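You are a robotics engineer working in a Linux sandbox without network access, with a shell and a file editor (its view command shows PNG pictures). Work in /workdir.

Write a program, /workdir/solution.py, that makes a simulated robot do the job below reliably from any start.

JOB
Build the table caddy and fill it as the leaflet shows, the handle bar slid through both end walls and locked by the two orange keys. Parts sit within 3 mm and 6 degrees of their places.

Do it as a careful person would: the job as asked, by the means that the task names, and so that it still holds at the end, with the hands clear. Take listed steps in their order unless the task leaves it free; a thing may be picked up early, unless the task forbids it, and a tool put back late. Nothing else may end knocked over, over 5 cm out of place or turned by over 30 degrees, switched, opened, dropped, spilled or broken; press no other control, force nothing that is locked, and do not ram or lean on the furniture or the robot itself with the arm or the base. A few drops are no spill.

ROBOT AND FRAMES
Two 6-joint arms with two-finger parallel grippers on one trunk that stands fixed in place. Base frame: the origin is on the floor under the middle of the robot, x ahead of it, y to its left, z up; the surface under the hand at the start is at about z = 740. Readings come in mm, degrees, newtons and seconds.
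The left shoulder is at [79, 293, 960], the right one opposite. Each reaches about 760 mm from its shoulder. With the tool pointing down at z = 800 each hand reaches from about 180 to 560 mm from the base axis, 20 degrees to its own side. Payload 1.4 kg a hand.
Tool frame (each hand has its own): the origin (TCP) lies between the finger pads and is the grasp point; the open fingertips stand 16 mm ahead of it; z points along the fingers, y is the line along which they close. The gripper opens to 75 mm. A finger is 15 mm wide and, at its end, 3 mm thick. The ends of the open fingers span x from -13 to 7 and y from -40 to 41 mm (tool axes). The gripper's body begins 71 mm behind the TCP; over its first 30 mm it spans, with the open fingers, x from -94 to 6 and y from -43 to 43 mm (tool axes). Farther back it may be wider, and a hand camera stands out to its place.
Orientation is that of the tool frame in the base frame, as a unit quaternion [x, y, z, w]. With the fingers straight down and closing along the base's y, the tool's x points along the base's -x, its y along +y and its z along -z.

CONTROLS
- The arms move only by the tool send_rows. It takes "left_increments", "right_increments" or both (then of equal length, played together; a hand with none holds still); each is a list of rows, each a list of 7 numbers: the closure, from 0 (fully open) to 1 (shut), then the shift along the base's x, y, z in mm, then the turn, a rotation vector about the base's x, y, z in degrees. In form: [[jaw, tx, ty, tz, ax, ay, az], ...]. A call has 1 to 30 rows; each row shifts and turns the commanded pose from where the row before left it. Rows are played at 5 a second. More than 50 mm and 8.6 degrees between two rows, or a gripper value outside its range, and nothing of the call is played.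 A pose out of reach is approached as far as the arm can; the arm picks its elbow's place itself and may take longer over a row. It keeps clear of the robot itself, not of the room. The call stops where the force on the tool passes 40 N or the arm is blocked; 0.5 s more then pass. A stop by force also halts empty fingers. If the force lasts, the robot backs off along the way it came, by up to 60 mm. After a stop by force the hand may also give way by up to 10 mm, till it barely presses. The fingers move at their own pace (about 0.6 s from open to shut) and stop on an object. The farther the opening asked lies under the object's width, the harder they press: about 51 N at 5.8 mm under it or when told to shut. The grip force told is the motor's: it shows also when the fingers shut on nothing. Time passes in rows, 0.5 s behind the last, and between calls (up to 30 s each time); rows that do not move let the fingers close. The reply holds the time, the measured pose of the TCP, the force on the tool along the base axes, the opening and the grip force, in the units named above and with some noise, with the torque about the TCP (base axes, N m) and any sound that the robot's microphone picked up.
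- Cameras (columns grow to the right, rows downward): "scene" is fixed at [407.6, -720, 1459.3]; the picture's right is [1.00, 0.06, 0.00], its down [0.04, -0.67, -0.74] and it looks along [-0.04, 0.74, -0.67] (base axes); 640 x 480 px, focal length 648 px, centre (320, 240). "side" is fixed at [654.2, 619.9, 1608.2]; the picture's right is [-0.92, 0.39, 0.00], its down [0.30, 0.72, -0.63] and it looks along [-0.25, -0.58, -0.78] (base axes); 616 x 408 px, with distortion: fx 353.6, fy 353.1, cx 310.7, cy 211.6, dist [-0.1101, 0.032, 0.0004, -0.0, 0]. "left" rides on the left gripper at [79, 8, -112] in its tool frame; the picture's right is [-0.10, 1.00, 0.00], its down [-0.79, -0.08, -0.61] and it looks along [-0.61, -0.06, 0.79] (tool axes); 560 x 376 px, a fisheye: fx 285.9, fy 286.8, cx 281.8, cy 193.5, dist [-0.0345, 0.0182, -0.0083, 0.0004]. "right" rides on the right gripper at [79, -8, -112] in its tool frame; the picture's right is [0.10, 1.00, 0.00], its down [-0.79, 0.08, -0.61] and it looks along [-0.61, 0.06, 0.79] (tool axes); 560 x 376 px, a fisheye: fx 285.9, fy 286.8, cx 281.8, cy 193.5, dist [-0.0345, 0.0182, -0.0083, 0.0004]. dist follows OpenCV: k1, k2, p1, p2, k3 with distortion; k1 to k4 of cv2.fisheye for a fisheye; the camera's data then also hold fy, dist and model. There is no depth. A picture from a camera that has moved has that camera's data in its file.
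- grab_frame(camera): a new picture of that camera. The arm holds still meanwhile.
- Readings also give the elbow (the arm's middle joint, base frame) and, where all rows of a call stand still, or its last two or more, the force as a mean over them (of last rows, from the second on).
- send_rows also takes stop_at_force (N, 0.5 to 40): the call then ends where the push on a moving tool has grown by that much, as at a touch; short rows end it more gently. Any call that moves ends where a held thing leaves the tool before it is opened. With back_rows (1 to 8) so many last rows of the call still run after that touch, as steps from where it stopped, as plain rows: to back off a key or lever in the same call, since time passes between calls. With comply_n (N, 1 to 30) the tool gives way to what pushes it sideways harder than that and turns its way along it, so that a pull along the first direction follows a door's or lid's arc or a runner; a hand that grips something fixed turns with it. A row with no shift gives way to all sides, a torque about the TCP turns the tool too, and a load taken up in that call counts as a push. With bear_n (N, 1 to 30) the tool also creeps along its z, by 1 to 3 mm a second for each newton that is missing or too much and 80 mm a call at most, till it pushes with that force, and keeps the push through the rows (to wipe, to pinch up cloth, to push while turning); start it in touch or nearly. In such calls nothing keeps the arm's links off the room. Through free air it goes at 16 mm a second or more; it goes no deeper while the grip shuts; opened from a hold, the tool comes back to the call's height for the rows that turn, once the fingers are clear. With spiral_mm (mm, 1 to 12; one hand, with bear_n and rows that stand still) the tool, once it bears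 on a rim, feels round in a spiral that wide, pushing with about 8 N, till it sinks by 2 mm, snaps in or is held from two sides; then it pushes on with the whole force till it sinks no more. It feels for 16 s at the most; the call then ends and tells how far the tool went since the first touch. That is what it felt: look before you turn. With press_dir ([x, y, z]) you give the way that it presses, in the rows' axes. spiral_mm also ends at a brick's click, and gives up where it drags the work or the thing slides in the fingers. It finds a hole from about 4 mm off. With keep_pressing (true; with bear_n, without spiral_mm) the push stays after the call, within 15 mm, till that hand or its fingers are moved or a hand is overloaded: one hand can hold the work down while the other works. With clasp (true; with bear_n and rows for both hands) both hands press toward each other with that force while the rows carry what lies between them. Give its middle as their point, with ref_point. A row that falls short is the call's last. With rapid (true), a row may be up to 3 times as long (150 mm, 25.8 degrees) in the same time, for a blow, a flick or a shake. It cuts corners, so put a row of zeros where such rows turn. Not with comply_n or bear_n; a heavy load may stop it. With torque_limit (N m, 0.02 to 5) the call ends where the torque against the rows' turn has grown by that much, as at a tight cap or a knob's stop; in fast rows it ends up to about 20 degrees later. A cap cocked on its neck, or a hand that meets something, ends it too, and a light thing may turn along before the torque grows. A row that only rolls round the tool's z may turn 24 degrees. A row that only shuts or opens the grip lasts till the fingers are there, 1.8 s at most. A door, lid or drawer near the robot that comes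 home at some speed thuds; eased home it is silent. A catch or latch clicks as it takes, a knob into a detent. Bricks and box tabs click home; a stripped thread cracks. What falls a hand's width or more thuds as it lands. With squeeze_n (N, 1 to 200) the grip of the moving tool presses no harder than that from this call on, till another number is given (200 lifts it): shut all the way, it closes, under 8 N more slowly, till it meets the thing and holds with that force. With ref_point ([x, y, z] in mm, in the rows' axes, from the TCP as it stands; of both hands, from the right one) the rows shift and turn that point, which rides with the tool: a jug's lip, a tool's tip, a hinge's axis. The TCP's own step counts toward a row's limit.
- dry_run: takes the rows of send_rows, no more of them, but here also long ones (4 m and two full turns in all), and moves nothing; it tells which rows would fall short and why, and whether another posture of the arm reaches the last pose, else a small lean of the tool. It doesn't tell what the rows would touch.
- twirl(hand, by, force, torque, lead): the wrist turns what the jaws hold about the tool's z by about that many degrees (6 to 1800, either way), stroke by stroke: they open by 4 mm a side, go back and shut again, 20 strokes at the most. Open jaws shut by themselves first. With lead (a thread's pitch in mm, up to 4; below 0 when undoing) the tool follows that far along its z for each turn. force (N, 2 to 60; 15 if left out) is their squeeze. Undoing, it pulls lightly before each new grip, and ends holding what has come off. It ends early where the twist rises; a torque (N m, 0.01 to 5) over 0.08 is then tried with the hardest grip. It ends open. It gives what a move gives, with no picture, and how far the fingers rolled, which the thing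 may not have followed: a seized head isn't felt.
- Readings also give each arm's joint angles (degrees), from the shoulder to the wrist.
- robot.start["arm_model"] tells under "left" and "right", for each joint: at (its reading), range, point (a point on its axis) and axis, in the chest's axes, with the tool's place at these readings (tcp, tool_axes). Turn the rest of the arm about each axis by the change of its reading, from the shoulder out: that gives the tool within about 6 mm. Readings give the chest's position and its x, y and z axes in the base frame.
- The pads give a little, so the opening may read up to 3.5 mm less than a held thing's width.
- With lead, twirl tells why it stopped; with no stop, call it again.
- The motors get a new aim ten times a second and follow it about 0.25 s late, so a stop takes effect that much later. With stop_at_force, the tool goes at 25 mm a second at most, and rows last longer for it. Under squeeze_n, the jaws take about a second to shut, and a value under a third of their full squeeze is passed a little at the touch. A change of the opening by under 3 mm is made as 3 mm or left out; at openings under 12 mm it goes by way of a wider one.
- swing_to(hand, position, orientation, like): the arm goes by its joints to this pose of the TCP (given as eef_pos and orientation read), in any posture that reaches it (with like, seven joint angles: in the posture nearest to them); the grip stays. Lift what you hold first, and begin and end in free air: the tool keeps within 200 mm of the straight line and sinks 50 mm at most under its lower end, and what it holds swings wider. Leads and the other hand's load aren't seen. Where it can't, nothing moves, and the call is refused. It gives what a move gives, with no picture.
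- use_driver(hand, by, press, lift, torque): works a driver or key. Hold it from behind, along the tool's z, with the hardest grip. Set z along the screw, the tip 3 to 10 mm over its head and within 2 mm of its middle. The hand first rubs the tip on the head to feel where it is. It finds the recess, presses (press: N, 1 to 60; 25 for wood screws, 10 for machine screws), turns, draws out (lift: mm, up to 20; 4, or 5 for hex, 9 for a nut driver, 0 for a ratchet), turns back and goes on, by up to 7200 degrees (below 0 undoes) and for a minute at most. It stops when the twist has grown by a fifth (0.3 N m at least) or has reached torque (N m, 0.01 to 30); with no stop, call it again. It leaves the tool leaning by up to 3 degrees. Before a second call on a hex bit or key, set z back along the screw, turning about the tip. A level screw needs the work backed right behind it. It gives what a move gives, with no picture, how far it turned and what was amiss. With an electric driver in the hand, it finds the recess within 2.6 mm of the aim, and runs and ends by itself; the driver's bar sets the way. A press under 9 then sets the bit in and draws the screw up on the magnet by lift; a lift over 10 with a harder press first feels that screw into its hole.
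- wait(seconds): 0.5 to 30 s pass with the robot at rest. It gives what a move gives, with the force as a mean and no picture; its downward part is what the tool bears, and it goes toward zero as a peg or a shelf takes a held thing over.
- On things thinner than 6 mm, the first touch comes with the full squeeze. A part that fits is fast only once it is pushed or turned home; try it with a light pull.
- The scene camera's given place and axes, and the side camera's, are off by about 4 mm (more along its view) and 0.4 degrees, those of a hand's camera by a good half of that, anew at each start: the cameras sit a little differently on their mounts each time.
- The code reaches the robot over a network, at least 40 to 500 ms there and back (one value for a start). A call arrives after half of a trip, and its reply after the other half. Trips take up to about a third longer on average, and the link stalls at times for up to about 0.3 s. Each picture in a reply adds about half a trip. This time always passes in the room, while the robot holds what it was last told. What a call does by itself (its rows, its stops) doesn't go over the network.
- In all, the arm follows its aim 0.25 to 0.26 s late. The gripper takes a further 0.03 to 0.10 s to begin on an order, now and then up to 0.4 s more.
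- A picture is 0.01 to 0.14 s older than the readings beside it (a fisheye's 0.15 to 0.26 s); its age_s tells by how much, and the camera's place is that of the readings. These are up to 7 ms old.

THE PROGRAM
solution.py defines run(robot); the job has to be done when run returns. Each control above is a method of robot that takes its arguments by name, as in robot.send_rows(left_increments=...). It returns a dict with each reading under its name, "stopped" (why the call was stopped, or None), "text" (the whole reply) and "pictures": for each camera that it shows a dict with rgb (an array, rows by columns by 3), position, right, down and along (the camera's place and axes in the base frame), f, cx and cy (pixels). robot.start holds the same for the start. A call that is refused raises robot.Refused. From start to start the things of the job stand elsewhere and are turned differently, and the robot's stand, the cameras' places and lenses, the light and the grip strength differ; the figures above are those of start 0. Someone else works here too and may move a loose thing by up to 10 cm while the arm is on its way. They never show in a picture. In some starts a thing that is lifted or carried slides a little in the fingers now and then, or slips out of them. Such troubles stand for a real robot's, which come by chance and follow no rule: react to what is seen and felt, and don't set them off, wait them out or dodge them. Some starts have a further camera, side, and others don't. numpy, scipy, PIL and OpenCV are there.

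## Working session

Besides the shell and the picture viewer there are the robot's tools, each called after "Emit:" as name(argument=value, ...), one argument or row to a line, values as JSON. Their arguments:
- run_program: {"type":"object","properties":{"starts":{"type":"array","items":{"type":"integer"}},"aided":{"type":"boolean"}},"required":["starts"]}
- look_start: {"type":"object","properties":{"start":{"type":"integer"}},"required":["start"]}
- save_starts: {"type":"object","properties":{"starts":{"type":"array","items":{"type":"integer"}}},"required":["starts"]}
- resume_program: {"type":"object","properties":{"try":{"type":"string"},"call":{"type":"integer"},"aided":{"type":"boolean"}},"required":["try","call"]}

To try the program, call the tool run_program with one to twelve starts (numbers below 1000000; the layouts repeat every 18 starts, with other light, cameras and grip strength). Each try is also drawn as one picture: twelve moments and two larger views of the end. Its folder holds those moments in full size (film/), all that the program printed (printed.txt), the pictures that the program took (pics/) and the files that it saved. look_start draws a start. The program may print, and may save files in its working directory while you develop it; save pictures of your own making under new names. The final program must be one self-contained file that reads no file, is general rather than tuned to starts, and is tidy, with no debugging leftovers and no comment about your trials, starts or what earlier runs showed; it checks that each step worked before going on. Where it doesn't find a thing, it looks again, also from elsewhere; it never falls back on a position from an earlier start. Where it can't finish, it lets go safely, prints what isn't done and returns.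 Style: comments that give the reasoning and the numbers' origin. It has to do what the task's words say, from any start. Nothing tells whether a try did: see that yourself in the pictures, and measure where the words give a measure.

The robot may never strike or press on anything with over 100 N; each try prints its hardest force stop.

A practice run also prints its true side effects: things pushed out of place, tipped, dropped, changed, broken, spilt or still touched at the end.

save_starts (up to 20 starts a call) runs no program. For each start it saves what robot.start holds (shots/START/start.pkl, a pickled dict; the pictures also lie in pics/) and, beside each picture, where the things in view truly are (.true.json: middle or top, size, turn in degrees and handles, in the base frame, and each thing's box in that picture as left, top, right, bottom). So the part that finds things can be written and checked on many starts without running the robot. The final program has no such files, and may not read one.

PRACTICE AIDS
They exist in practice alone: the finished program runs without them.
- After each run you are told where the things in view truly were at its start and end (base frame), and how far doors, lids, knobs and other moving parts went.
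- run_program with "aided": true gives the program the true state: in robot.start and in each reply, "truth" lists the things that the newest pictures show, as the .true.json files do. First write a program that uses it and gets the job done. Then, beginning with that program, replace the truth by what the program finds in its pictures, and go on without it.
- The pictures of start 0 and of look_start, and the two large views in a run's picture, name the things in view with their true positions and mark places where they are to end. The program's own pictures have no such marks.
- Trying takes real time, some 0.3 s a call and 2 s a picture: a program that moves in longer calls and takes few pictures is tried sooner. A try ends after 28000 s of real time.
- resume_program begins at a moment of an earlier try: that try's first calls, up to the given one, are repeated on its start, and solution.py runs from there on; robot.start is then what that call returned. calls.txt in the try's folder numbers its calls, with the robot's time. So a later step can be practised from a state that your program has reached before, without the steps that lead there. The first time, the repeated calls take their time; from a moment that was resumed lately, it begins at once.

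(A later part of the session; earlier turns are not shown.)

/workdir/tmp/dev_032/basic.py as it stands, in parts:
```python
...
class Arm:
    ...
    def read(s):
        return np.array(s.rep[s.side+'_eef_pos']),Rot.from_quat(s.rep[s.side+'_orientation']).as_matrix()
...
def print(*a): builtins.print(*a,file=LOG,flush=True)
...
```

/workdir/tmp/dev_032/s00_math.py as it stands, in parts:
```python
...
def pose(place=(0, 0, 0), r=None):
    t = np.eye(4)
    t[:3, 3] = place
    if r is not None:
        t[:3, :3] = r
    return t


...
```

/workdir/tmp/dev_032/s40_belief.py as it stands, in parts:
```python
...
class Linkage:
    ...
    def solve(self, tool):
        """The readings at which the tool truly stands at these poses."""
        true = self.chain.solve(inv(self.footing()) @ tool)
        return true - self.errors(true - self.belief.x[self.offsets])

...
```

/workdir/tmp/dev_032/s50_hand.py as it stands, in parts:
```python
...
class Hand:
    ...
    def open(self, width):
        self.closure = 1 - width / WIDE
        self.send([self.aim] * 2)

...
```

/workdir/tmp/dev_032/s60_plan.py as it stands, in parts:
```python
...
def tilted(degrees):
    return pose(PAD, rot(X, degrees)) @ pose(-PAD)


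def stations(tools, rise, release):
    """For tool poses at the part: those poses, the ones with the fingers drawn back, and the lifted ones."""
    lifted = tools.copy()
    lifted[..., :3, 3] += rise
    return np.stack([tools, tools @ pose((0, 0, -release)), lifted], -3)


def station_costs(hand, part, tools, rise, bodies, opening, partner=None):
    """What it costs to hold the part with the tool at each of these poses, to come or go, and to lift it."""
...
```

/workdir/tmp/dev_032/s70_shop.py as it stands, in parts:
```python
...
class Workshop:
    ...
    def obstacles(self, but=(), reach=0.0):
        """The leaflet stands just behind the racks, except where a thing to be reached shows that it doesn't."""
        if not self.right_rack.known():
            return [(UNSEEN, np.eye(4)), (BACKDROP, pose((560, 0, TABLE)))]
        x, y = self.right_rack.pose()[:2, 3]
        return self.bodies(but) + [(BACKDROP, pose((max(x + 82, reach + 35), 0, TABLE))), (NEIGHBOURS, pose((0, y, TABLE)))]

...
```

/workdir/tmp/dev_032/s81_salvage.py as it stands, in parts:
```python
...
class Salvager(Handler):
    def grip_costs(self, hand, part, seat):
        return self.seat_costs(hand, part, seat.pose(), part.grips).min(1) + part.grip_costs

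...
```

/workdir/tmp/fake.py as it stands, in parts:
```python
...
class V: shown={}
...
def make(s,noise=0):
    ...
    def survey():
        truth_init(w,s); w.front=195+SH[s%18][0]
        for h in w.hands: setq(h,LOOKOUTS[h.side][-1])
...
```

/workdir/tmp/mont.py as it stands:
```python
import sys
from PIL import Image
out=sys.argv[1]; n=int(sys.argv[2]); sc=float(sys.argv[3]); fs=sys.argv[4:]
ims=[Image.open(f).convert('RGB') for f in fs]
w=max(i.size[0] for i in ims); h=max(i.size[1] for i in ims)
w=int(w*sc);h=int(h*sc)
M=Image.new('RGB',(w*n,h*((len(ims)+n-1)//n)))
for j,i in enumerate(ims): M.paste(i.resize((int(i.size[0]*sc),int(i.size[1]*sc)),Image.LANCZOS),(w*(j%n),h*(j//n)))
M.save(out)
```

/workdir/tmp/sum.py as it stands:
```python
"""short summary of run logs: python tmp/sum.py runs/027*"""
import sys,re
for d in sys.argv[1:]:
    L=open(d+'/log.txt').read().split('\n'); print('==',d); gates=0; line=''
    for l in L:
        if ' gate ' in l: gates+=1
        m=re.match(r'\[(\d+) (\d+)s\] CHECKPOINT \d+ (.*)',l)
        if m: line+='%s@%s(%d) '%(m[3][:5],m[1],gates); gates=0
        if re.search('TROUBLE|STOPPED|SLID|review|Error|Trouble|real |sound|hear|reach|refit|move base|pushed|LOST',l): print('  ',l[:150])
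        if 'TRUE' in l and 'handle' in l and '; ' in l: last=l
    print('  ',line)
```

View /workdir/tmp/m.png

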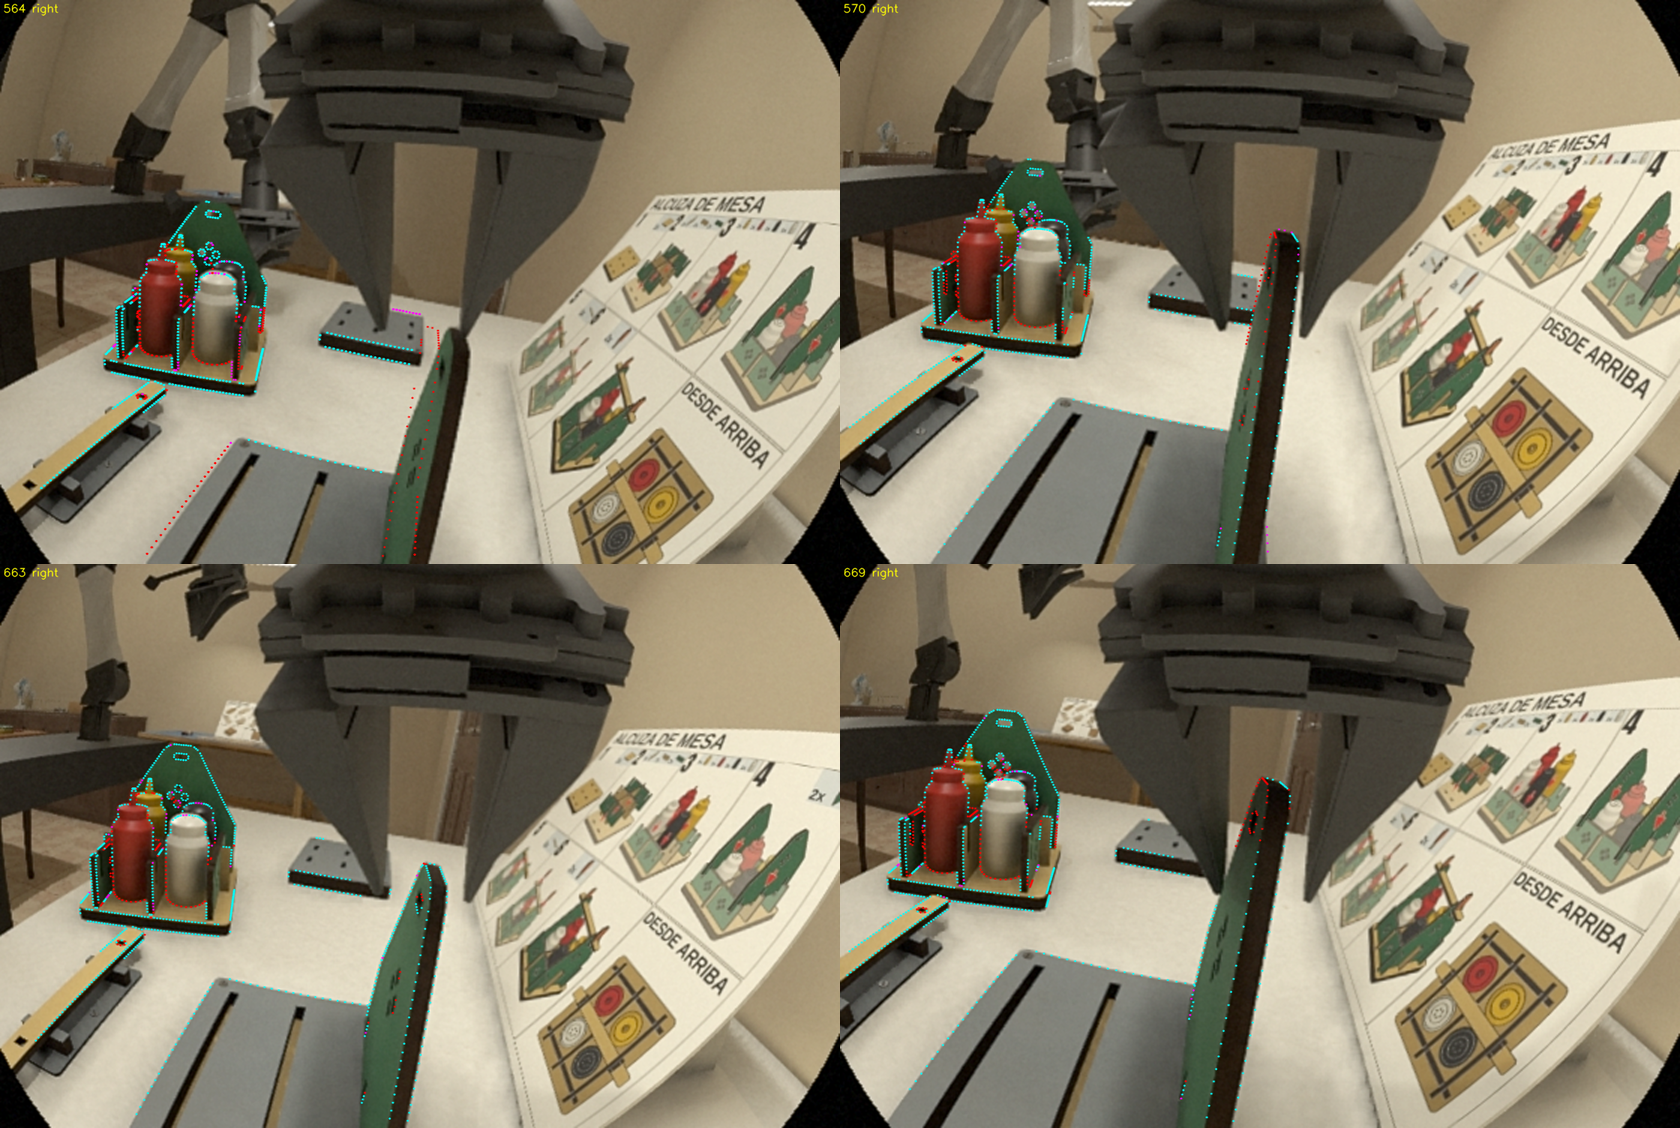

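```bash
cd /workdir; awk -F'[][ ]' '$2>=528 && $2<=640' runs/032_start16/log.txt | sed -E 's/(leftra|rightr|keyblo|saltsh|pepper|sauceb|mustar|sidewa|tabbed|crossd):[0-9]+ //g' | cut -c1-200 | head -60
```

```text
[528 821s]   look l endwal:95 handle:91 | ERR handle bar [-0.1  0.3 -0.2] tilt 1/0
[528 821s]    seen [30.13  0.17 -0.17 -0.05  0.14 -0.1 ]
[531 824s]   look r handle:88 endwal:100 endwal:83 | ERR handle bar [-0.  -0.5  0.2] tilt 1/0
[533 825s]   look l endwal:93 handle:88 | ERR handle bar [-0.3 -0.5  0.4] tilt 1/0
[533 825s] slid 22 [23.34  0.15  0.28  0.1  -0.21  0.07] [301.9   90.83]
[536 829s]   look r handle:87 endwal:94 endwal:86 | ERR handle bar [ 0.3 -1.3  0.3] tilt 1/0
[538 831s]   look l endwal:87 handle:87 key:88 | ERR handle bar [ 0.1 -0.1  0.6] tilt 1/0
[538 831s] slid 1.5 [ 2.95  0.19  0.07  0.04 -0.03  0.07] [301.75  90.99]
[543 837s]   look l endwal:92 key:89 handle:94 
[545 838s]   look r endwal:94 endwal:86 handle:90 
[545 838s] bar [ 4.25  0.12 -0.43 -0.33  0.13  0.  ] 4.972922045121464 -3.7252545530937695
[545 838s] TRUE caddy base [300  94 746] y-179.0 t0; handle bar [304  94 877] y2.0 t0; 
[545 838s] CHECKPOINT 545 handle bar
[545 838s] key right [-4.07  0.   29.14] [ 0.41  0.   -0.91]
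[550 849s]   look r key:100 key:91 
[554 853s]   look r key:100 key:93 
[556 856s]    shut 4.9
[563 879s]   look l endwal:71 endwal:94 handle:96 key:90 key:100 | ERR key [ 0.6 -0.8 -0.3] tilt 0/1
[565 881s]   look r base:100 endwal:69 endwal:73 handle:99 key:100 | ERR key [-0.  -0.2 -0.2] tilt 0/1
[565 881s] spare 4.990632690513195 -3.8697527194132206
[570 886s]   look l endwal:72 endwal:95 handle:97 key:86 key:100 | ERR key [ 0.   0.1 -0.1] tilt 0/1
[572 888s]   look r base:100 endwal:74 endwal:72 handle:98 | ERR key [ 0.2  0.  -0.2] tilt 0/1
[576 893s] gate 17 [-1.08  0.65 19.76  0.15  0.11 -0.08] [-0.46 -0.17 15.99 -0.49 -0.15 -0.  ] F [1.2, 0.7, 6.7]
[578 894s]   look l endwal:94 handle:89 key:90 endwal:68 key:100 | ERR key [-0.6  0.4 -0.1] tilt 1/1
[580 896s]   look r base:100 endwal:68 endwal:59 handle:87 key:0 | ERR key [ 0.9  0.8 -0.3] tilt 1/1
[580 896s]    seen [-0.55  0.37 16.99 -0.71 -0.19 -0.23]
[584 900s]   look l endwal:70 endwal:94 handle:89 key:86 key:100 | ERR key [ 0.3  0.2 -1. ] tilt 0/0
[586 902s]   look r base:100 endwal:71 endwal:70 handle:91 | ERR key [-0.3  0.6 -0.7] tilt 0/0
[587 904s] gate 17 [-0.42  0.32 21.37  0.21 -0.05 -0.06] [-0.91  0.3  15.86 -0.   -0.01 -0.29] F [1.0, 0.6, 10.1]
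[589 906s]   look l endwal:93 handle:87 key:86 endwal:61 key:96 | ERR key [0.3 0.1 0. ] tilt 0/0
[591 907s]   look r base:100 endwal:81 endwal:61 handle:88 | ERR key [ 0.6  0.9 -0.3] tilt 1/0
[591 907s]    seen [-1.06  0.21 16.95 -0.37 -0.06 -0.61]
[596 912s]   look l endwal:67 endwal:94 handle:86 key:90 key:97 | ERR key [-0.4  0.5 -0.4] tilt 1/1
[598 914s]   look r base:100 endwal:73 endwal:72 handle:91 | ERR key [0.6 0.3 0.4] tilt 1/1
[600 918s] gate 17 [-0.07  0.52 20.51  0.06 -0.03 -0.17] [-1.84  0.49 16.52 -0.41 -0.11 -0.09] F [2.7, 1.5, 6.1]
[602 919s]   look l endwal:95 handle:86 key:88 endwal:70 key:100 | ERR key [ 0.7  1.1 -0.5] tilt 0/0
[604 920s]   look r base:100 endwal:74 endwal:65 handle:89 | ERR key [ 0.4  1.2 -0.5] tilt 1/0
[604 920s]    seen [-2.2   0.02 17.18 -0.52  0.2  -0.19]
[607 924s]   look l endwal:71 endwal:93 handle:86 key:88 key:95 | ERR key [-0.1  0.8 -0.6] tilt 1/0
[609 925s]   look r base:100 endwal:78 endwal:70 handle:91 | ERR key [ 0.1  0.7 -0.4] tilt 1/0
[610 928s] gate 17 [-0.64 -0.21 21.13 -0.07 -0.26  0.26] [-0.93  0.24 16.04 -0.14 -0.09 -0.29] F [0.9, 1.1, 10.0]
[612 929s]   look l endwal:95 handle:84 key:88 endwal:54 key:97 | ERR key [ 1.  -0.4  0. ] tilt 1/1
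[614 931s]   look r base:100 endwal:74 endwal:65 handle:91 key:12 | ERR key [ 1.  -0.2 -0.1] tilt 1/1
[614 931s]    seen [-1.37 -0.31 16.79 -0.48 -0.42 -0.78]
[617 934s]   look l endwal:68 endwal:97 handle:82 key:88 key:97 | ERR key [ 0.8  0.1 -0.4] tilt 0/0
[619 935s]   look r base:100 endwal:72 endwal:68 handle:88 key:80 | ERR key [ 0.1  0.4 -0.3] tilt 0/0
[620 938s] gate 17 [ 0.27 -1.16 21.04  0.27  0.03  0.25] [-1.18 -0.22 16.84 -0.09 -0.12 -0.4 ] F [2.2, 1.2, 6.9]
[622 939s]   look l endwal:95 handle:84 key:90 endwal:71 key:91 | ERR key [ 0.9  0.  -0.2] tilt 0/0
[624 941s]   look r base:100 endwal:77 endwal:65 handle:93 | ERR key [ 0.8 -0.1 -0.3] tilt 0/0
[624 941s]    seen [-1.06 -0.51 16.98 -0.18 -0.25 -0.23]
[627 944s]   look l endwal:71 endwal:97 handle:85 key:90 key:95 | ERR key [ 1.  -0.7 -0.8] tilt 0/0
[629 945s]   look r base:100 endwal:70 endwal:65 handle:91 key:77 | ERR key [ 0.3 -0.2 -0.4] tilt 0/0
[631 950s] gate 17 [-0.62 -0.14 21.02  0.02  0.04  0.01] [-0.07 -0.71 15.91 -0.44  0.04 -0.03] F [1.7, -0.1, 10.5]
[633 950s]   look l endwal:93 handle:21 key:82 endwal:28 key:97 | ERR key [ 0.5 -0.   0.2] tilt 1/1
[635 952s]   look r base:100 endwal:75 endwal:67 handle:93 | ERR key [ 0.4 -0.1  0.1] tilt 1/1
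[635 952s]    seen [ 0.05 -0.97 16.68 -0.79 -0.17  0.07]
[640 957s]   look l endwal:70 endwal:97 handle:79 key:90 key:100 | ERR key [ 1.2  0.5 -0.1] tilt 1/1
```

```bash
cd /workdir; python tmp/mont.py tmp/m.png 2 0.8 runs/032_start16/ov/570.png runs/032_start16/ov/572.png runs/032_start16/ov/578.png runs/032_start16/ov/580.png; cat dev/tools.py | tail -22
```

```text
            c=(0,255,255) if e['found'][i] else (255,0,0) if e['trust'][i]<.3 else (255,0,255)
            cv2.circle(im,P(p),int(6*s),c,-1,cv2.LINE_AA,4)
    if v.fisheye if rot180 is None else rot180: im=np.ascontiguousarray(im[::-1,::-1])
    if crop: im=np.ascontiguousarray(im[int(crop[1]*s):int(crop[3]*s),int(crop[0]*s):int(crop[2]*s)])
    for i,t in enumerate(text.split('\n')): cv2.putText(im,t,(4,16+16*i),0,.5,(255,255,0),1,cv2.LINE_AA)
    return im
def mont(ims,n):
    h=max(i.shape[0] for i in ims); w=max(i.shape[1] for i in ims); M=np.zeros((h*((len(ims)+n-1)//n),w*n,3),np.uint8)
    for j,i in enumerate(ims): M[h*(j//n):h*(j//n)+i.shape[0],w*(j%n):w*(j%n)+i.shape[1]]=i
    return M
def rectify(v,T,ru,rv_,s=6):
    U,V=np.meshgrid(np.arange(ru[0],ru[1],1/s),np.arange(rv_[1],rv_[0],-1/s))
    uv=np.float32(v.pixels(put(T,np.stack([U,V,0*U],-1))))
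    im=np.uint8(255*np.clip(cv2.remap(v.raw,uv,None,cv2.INTER_CUBIC)/255,0,1)**.75)
    for a in range(int(np.ceil(ru[0]/5))*5,int(ru[1]),5):
        x=int(round((a-ru[0])*s))
        if a%10==0: cv2.putText(im,str(a),(x-8,12),0,0.4,(255,0,255),1)
        for b in range(int(np.ceil(rv_[0]/5))*5,int(rv_[1]),5):
            y=int(round((rv_[1]-b)*s)); cv2.circle(im,(x,y),1 if a%10==0 and b%10==0 else 0,(0,255,255),-1)
    for b in range(int(np.ceil(rv_[0]/10))*10,int(rv_[1]),10):
        y=int(round((rv_[1]-b)*s)); cv2.putText(im,str(b),(2,y+4),0,0.4,(255,0,255),1)
    return im
```

View /workdir/tmp/m.png

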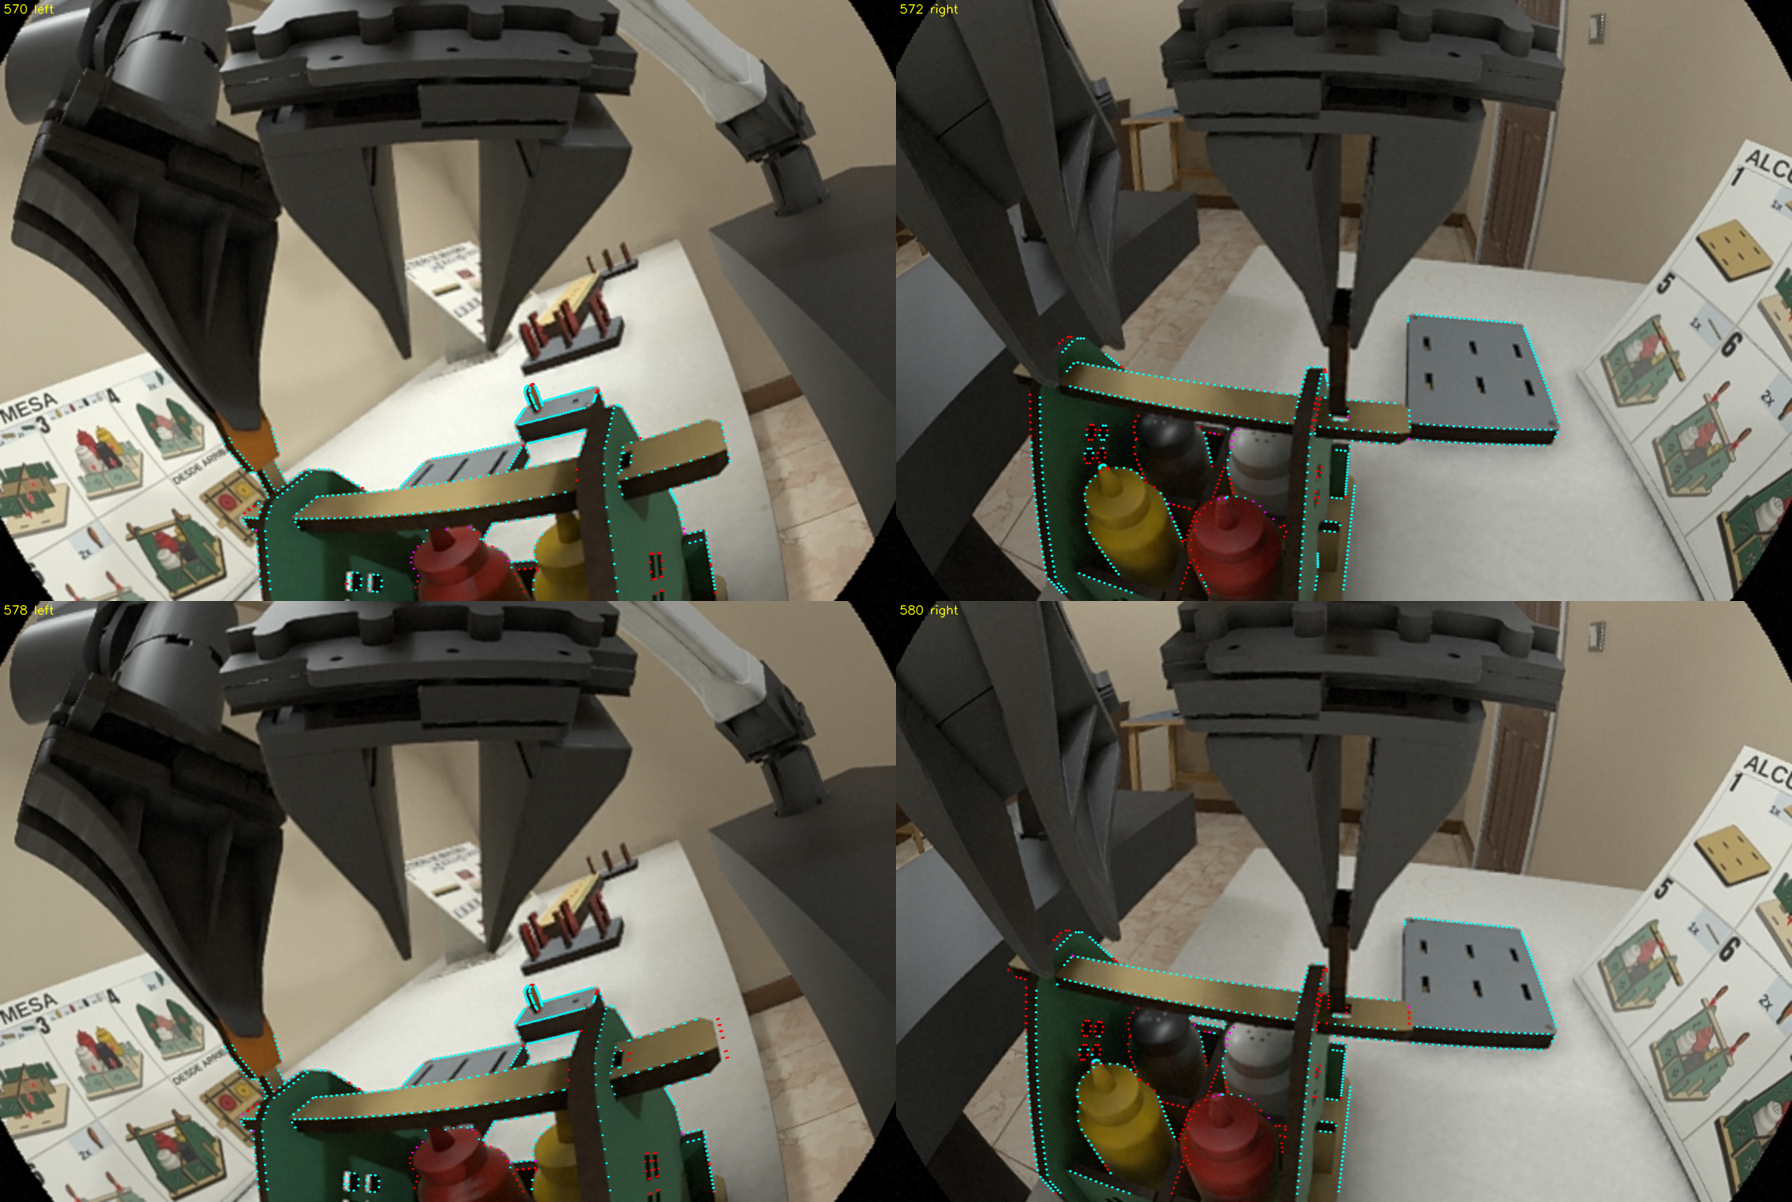

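```bash
cd /workdir; python tmp/sum.py runs/027* runs/028* runs/032* | grep -E "^==|surve" | cut -c1-260
```

```text
== runs/027_start2
   surve@20(0) base@39(0) side @71(1) tabbe@106(1) side @145(1) cross@182(2) salt @218(1) peppe@402(3) sauce@435(1) musta@480(1) end w@521(2) end w@568(2) handl@653(2) key@694(1) key@738(1) centr@744(0) 
== runs/027_start3
   surve@20(0) base@38(0) side @71(1) tabbe@98(1) side @127(1) cross@169(2) salt @232(1) peppe@272(1) failu@348(1) 
== runs/027_start6
   surve@20(0) base@56(0) side @86(1) tabbe@117(1) side @150(1) failu@360(10) 
== runs/027_start7
   surve@20(0) base@59(0) side @90(1) tabbe@136(2) side @172(1) cross@212(2) salt @251(1) peppe@335(2) sauce@392(1) musta@446(1) end w@492(2) end w@533(2) handl@617(2) key@664(1) key@710(1) centr@716(0) 
== runs/028_start10
   surve@20(0) base@20(0) side @56(1) tabbe@88(1) side @128(1) cross@172(2) salt @206(1) peppe@243(1) sauce@281(1) musta@315(1) failu@335(0) 
== runs/028_start11
   surve@20(0) base@40(0) side @122(5) tabbe@151(1) side @197(2) cross@237(2) salt @277(1) peppe@315(1) sauce@350(1) musta@383(1) end w@429(2) end w@472(2) handl@565(2) key@619(2) key@683(1) centr@689(0) 
== runs/028_start3
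   surve@20(0) base@38(0) side @72(1) tabbe@98(1) side @127(1) cross@165(2) salt @204(1) peppe@241(1) sauce@274(1) musta@346(2) end w@391(2) end w@436(2) handl@560(4) key@605(1) key@692(4) centr@698(0) 
== runs/028_start6
   surve@20(0) base@74(0) side @108(1) tabbe@177(3) side @223(2) cross@258(2) salt @298(1) peppe@338(1) sauce@523(5) musta@562(1) end w@600(2) end w@639(2) handl@742(2) key@802(2) failu@823(0) 
== runs/028_start8
   surve@20(0) base@39(0) side @71(1) tabbe@122(2) side @155(1) cross@194(2) salt @231(1) peppe@269(1) sauce@305(1) musta@338(1) end w@386(2) end w@427(2) handl@509(2) key@550(1) key@596(1) centr@602(0) 
== runs/028_start9
   surve@20(0) base@55(0) side @81(1) tabbe@115(1) side @147(1) cross@184(2) salt @219(1) peppe@251(1) sauce@322(2) musta@353(1) end w@391(2) end w@435(2) handl@519(2) key@565(1) key@643(4) centr@649(0) 
== runs/032_start12
   surve@20(0) base@37(0) side @63(1) tabbe@91(1) side @121(1) cross@163(2) salt @200(1) peppe@242(1) sauce@291(1) musta@343(1) end w@387(2) end w@431(2) handl@514(2) 
== runs/032_start13
   surve@20(0) base@35(0) side @107(4) tabbe@164(3) side @193(1) cross@235(2) salt @271(1) peppe@308(1) sauce@385(1) musta@512(2) end w@560(2) views@600(0) views@642(0) views@699(0) views@723(0) views@757(0) views@797(0) views@821(0) 
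== runs/032_start14
   surve@20(0) base@56(0) side @101(2) tabbe@144(2) side @189(2) cross@226(2) salt @323(1) peppe@354(1) sauce@423(1) musta@458(1) end w@497(2) end w@544(2) handl@628(2) key@674(1) key@721(1) 
== runs/032_start15
   surve@20(0) base@58(0) side @92(1) tabbe@119(1) side @145(1) cross@180(2) salt @235(1) peppe@281(1) sauce@314(1) musta@346(1) end w@389(2) end w@430(2) handl@518(2) key@561(1) key@608(1) 
== runs/032_start16
   surve@20(0) base@35(0) side @64(1) tabbe@111(2) side @144(1) cross@177(2) salt @234(1) peppe@272(1) sauce@345(1) musta@379(1) end w@419(2) end w@461(2) handl@545(2) 
== runs/032_start17
   surve@20(0) base@35(0) side @63(1) tabbe@94(1) side @121(1) cross@163(2) salt @201(1) peppe@236(1) views@271(0) sauce@351(1) musta@385(1) end w@432(2) end w@490(2) handl@576(2) key@621(1) key@674(1) 
```

```bash
cd /workdir; cat > tmp/gates.py <<'EOF'
import sys,re,glob,numpy as np
R={}
for d in sys.argv[1:]:
    if d.endswith('032_start16'): continue
    L=open(d+'/log.txt').read().split('\n')
    for i,l in enumerate(L):
        m=re.search(r'gate (\S+) \[(.*?)\] \[(.*?)\]',l)
        if m:
            g=float(m[1]); a=np.array(m[2].split(),float); b=np.array(m[3].split(),float)
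            R.setdefault(g,[]).append(np.r_[a,b])
for g,v in R.items():
    v=np.array(v)
    if g in(148,36): print(g,len(v)); continue
    ok=v[:,8]<g-2.5
    print('gate',g,'n',len(v),'ok',ok.sum())
    if g==17:
        for r,o in sorted(zip(v.tolist(),ok),key=lambda t:t[0][7]): print('   ','OK' if o else '--',np.round(r[:2],1),np.round(r[6:9],1))
EOF
python tmp/gates.py runs/027* runs/028* runs/032*
```

```text
gate 8.5 n 63 ok 45
gate 48.0 n 107 ok 107
gate 26.0 n 42 ok 42
148.0 13
36.0 11
gate 17.0 n 27 ok 19
    OK [-0.1 -0.7] [-0.6 -1.5 11.4]
    -- [ 0.2 -0.4] [-1.3 -1.2 17.1]
    OK [-0.4 -0.6] [ 1.2 -1.  12.1]
    OK [ 1.2 -0.1] [-0.4 -1.  11.1]
    OK [-0.3 -0.4] [-0.6 -1.  10. ]
    OK [0.2 0.1] [-1.6 -1.  14.1]
    -- [-1.1 -0.5] [-1.3 -0.8 16.8]
    OK [0.6 0.1] [-0.4 -0.6 10.3]
    OK [-0.9  0.1] [ 0.4 -0.5 12.5]
    OK [ 0.1 -0.4] [-0.5 -0.4 11.2]
    -- [-0.8  0.6] [-1.5 -0.3 16.9]
    -- [-0.  -0.4] [-1.7 -0.2 16.5]
    OK [0.  0.1] [-0.2 -0.2 13.2]
    OK [-0.1 -0.3] [ 0.7 -0.1  9.4]
    OK [0.3 0.4] [ 0.1 -0.  13.8]
    OK [-0.4 -0.6] [-0.5 -0.  13.2]
    OK [-1.7  0.3] [-0.4 -0.  11.5]
    -- [0.6 0.3] [-1.6  0.  15.5]
    OK [0.4 0.8] [-0.   0.  10.2]
    -- [-0.2  0.2] [-0.1  0.1 16. ]
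    OK [0.1 0.2] [-0.1  0.3 12.6]
    -- [-0.9 -1. ] [-0.3  0.4 16.7]
    OK [1.  0.1] [-0.   0.4 13.8]
    OK [ 0.3 -0.6] [-0.5  0.5 12.6]
    OK [-0.5 -0.1] [-0.6  0.6 11.7]
    OK [-0.3  0.1] [ 0.8  1.3 10. ]
    -- [ 0.8 -0.6] [-0.   1.5 16. ]
```

```bash
cd /workdir; export OMP_NUM_THREADS=1; cat > tmp/far.py <<'EOF'
import sys; sys.path[:0]=['/workdir/dev','/workdir/tmp']
from fake import *
print({s:SH[s] for s in range(18)})
for s in (3,13,17,9,12):
    w=make(s); w.survey(); p=w.ends[1]; h=w.hands[1]; gone=[w.base,*w.walls,w.cross,w.ends[0],p]
    print(s,p.pose()[:3,3], 'limits',h.chain.limits.T[:,[3,4,5]].ravel() if s==3 else '')
    for tilt in (0,4,7,10,13,16):
        best=None
        for sg in (1,-1):
            options=p.turns@(p.grips@tilted(sg*tilt))[:,None]
            c=station_costs(h,p,p.pose()@options,p.lift*Z,w.obstacles(gone,p.pose()[0,3]),p.opening+tilt/2)+p.grip_costs[:,None]
            i=np.unravel_index(c.argmin(),c.shape)
            if best is None or c[i]<best[0]: best=(c[i],options[i])
        q=h.solve(stations(p.pose()@best[1],p.lift*Z,p.standoff))
        print('   tilt',tilt,'cost %.2f'%best[0],'elbow',q[:,2].round(),'q',q[0].round(),best[1][:3,3].round(),best[1][:3,2].round(2))
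EOF
python tmp/far.py
```

```text
{0: (0, 0), 1: (50, -50), 2: (50, 0), 3: (100, 50), 4: (0, -50), 5: (0, 50), 6: (50, -100), 7: (0, 50), 8: (0, 50), 9: (50, 50), 10: (0, 50), 11: (50, 0), 12: (50, 100), 13: (100, -50), 14: (0, -100), 15: (50, 50), 16: (0, 50), 17: (100, 50)}
3 [ 615. -105.  746.] limits [ -74.25  -88.   -118.    101.75   88.    118.  ]
   tilt 0 cost inf elbow [ -96. -113.  -97.] q [ 32.  87. -96. 151.  54. 154.] [-10.   0. 116.] [ 0.95  0.   -0.31]
   tilt 4 cost 1.99 elbow [21. 14. 19.] q [  4.  77.  21.  68. -55. 104.] [ -9.  -1. 109.] [-0.83  0.07 -0.56]
   tilt 7 cost 1.10 elbow [24. 21. 19.] q [  5.  69.  24.  73. -39. 102.] [  6.  -1. 121.] [-0.64  0.12 -0.76]
   tilt 10 cost 0.77 elbow [31. 31. 27.] q [  7.  63.  31.  69. -30. 104.] [  5.  -2. 121.] [-0.52  0.17 -0.84]
   tilt 13 cost 0.58 elbow [35. 36. 31.] q [  9.  59.  35.  66. -21. 105.] [  4.  -2. 122.] [-0.4   0.22 -0.89]
   tilt 16 cost 0.46 elbow [38. 39. 34.] q [ 12.  57.  38.  65. -12. 106.] [  3.  -3. 122.] [-0.26  0.28 -0.92]
13 [ 615. -205.  746.] limits 
   tilt 0 cost inf elbow [-66. -79. -67.] q [ 24.  86. -66. 145.  60. 145.] [-10.   0. 116.] [ 0.95  0.   -0.31]
   tilt 4 cost inf elbow [-73. -88. -74.] q [ 24.  86. -73. 148.  57. 148.] [ -9.   1. 116.] [ 0.95 -0.07 -0.31]
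   tilt 7 cost 1.59 elbow [21. 15. 16.] q [ -0.  71.  21.  79. -32.  94.] [-27.  -1.  90.] [-0.53  0.12 -0.84]
   tilt 10 cost 0.77 elbow [25. 18. 18.] q [ -2.  64.  25.  80. -24.  93.] [  4.  -2. 122.] [-0.4   0.17 -0.9 ]
   tilt 13 cost 0.36 elbow [34. 31. 29.] q [  1.  58.  34.  73. -16.  94.] [  3.  -2. 122.] [-0.27  0.22 -0.94]
   tilt 16 cost 0.21 elbow [41. 39. 36.] q [ 3. 54. 41. 68. -7. 95.] [  1.  -3. 123.] [-0.13  0.28 -0.95]
17 [ 615. -105.  746.] limits 
   tilt 0 cost inf elbow [ -96. -113.  -97.] q [ 32.  87. -96. 151.  54. 154.] [-10.   0. 116.] [ 0.95  0.   -0.31]
   tilt 4 cost 1.97 elbow [21. 14. 19.] q [  4.  76.  21.  68. -55. 103.] [ -9.  -1. 109.] [-0.83  0.07 -0.56]
   tilt 7 cost 1.09 elbow [25. 22. 20.] q [  5.  69.  25.  73. -39. 102.] [  6.  -1. 121.] [-0.64  0.12 -0.76]
   tilt 10 cost 0.76 elbow [31. 31. 27.] q [  7.  63.  31.  69. -30. 104.] [  5.  -2. 121.] [-0.52  0.17 -0.84]
   tilt 13 cost 0.58 elbow [36. 36. 31.] q [  9.  59.  36.  66. -21. 105.] [  4.  -2. 122.] [-0.4   0.22 -0.89]
   tilt 16 cost 0.45 elbow [38. 39. 34.] q [ 12.  56.  38.  65. -12. 106.] [  3.  -3. 122.] [-0.26  0.28 -0.92]
9 [ 565. -105.  746.] limits 
   tilt 0 cost 0.78 elbow [34. 26. 30.] q [  7.  61.  34.  79. -32.  99.] [  5.   0. 121.] [-0.53  0.   -0.85]
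   tilt 4 cost 0.46 elbow [42. 37. 38.] q [ 10.  55.  42.  74. -23. 102.] [  4.  -1. 122.] [-0.41  0.07 -0.91]
   tilt 7 cost 0.38 elbow [44. 40. 40.] q [ 12.  52.  44.  72. -14. 104.] [  3.  -1. 123.] [-0.27  0.12 -0.95]
   tilt 10 cost 0.31 elbow [42. 40. 37.] q [ 19.  51.  42.  68. -19. -66.] [  4.  -2. 122.] [-0.4   0.17 -0.9 ]
   tilt 13 cost 0.21 elbow [42. 41. 37.] q [ 22.  51.  42.  68.  -9. -64.] [  3.  -2. 122.] [-0.27  0.22 -0.94]
   tilt 16 cost 0.15 elbow [41. 40. 36.] q [ 25.  52.  41.  68.  -0. -64.] [  1.  -3. 123.] [-0.13  0.28 -0.95]
12 [565. -55. 746.] limits 
   tilt 0 cost 0.83 elbow [31. 25. 26.] q [ 13.  63.  31.  78. -31. 105.] [  5.   0. 121.] [-0.53  0.   -0.85]
   tilt 4 cost 0.66 elbow [37. 33. 32.] q [ 15.  58.  37.  74. -22. 108.] [  4.  -1. 122.] [-0.41  0.07 -0.91]
   tilt 7 cost 0.58 elbow [33. 33. 27.] q [ 21.  56.  33.  69. -27. -62.] [  5.  -1. 121.] [-0.53  0.12 -0.84]
   tilt 10 cost 0.46 elbow [42. 43. 37.] q [ 22.  52.  42.  62. -25. -60.] [  5.  -2. 121.] [-0.52  0.17 -0.84]
   tilt 13 cost 0.33 elbow [40. 41. 34.] q [ 25.  53.  40.  64. -15. -59.] [  4.  -2. 122.] [-0.4   0.22 -0.89]
   tilt 16 cost 0.26 elbow [37. 38. 31.] q [ 28.  54.  37.  66.  -6. -59.] [  3.  -3. 122.] [-0.26  0.28 -0.92]
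```

```bash
cd /workdir; for d in 032_start13 032_start17 028_start3; do echo $d; grep -E "\] (side wall|tabbed divider|cross divider|end wall|handle bar|key) (left|right)" runs/$d/log.txt | head -7 | cut -c1-120;  awk '$36>12' runs/$d/moves.txt | cut -d' ' -f1-5,18-20,36 | head -20 | tr '\n' '|'; echo; done
```

```text
032_start13
[35 71s] side wall left [ 4.04  1.22 30.07] [-0.4  -0.12 -0.91]
[107 167s] tabbed divider left [ 4.07 -0.   30.14] [-0.41  0.   -0.91]
[164 245s] side wall left [ 1.39 -0.   30.9 ] [-0.14  0.   -0.99]
[193 294s] cross divider right [30.43 -0.   46.66] [-0.64  0.   -0.77]
[512 799s] end wall right [-11.7    0.   111.48] [-0.53  0.   -0.85]
[560 872s] end wall right [-10.62  -1.22 110.6 ] [-0.64  0.12 -0.76]
[600 940s] end wall right [  5.29  -0.7  121.46] [-0.53  0.07 -0.85]
63 l 1 1 1 1.557 -0.4 -3.342 13.033|128 l 1 1 1 2.033 0.165 -3.991 13.907|142 l 1 1 1 1.535 0.567 -3.863 12.591|157 l 1 1 1 -0.241 -0.945 -3.158 12.12|575 r 1 1 1 -2.171 0.584 17.903 23.204|653 r 0 1 0 25.732 1.783 -4.028 17.297|654 r 0 1 0 25.7 0.694 1.604 18.386|674 r 1 1 1 -0.847 0.287 18.603 22.784|772 r 1 1 1 -0.794 1.03 20.481 18.921|834 r 1 1 1 -0.518 2.171 19.32 21.053|
032_start17
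[35 73s] side wall left [ 0.  0. 31.] [ 0.  0. -1.]
[63 130s] tabbed divider left [ 0.  0. 31.] [ 0.  0. -1.]
[94 183s] side wall left [ 1.38 -1.22 30.83] [-0.14  0.12 -0.98]
[121 232s] cross divider right [30.43 -0.   46.66] [-0.64  0.   -0.77]
[385 711s] end wall right [  8.29  -0.   118.59] [-0.83  0.   -0.56]
[432 792s] end wall right [ -8.03  -0.7  107.37] [-0.9   0.07 -0.44]
[442 821s] end wall right [ -7.51  -0.7  106.08] [-0.95  0.07 -0.31]

028_start3
[38 74s] side wall left [ 1.38  1.22 30.83] [-0.14 -0.12 -0.98]
[72 133s] tabbed divider left [ 0.  0. 31.] [ 0.  0. -1.]
[98 177s] side wall left [ 0.  0. 31.] [ 0.  0. -1.]
[127 221s] cross divider right [30.43 -0.   46.66] [-0.64  0.   -0.77]
[346 599s] end wall right [  7.43  -0.   119.69] [-0.74  0.   -0.67]
[391 679s] end wall right [ -8.73  -0.7  108.58] [-0.83  0.07 -0.56]
[436 759s] handle bar right [79.39  0.   10.4 ] [-0.14  0.   -0.99]
65 l 1 1 1 0.059 -1.346 -3.315 13.64|
```

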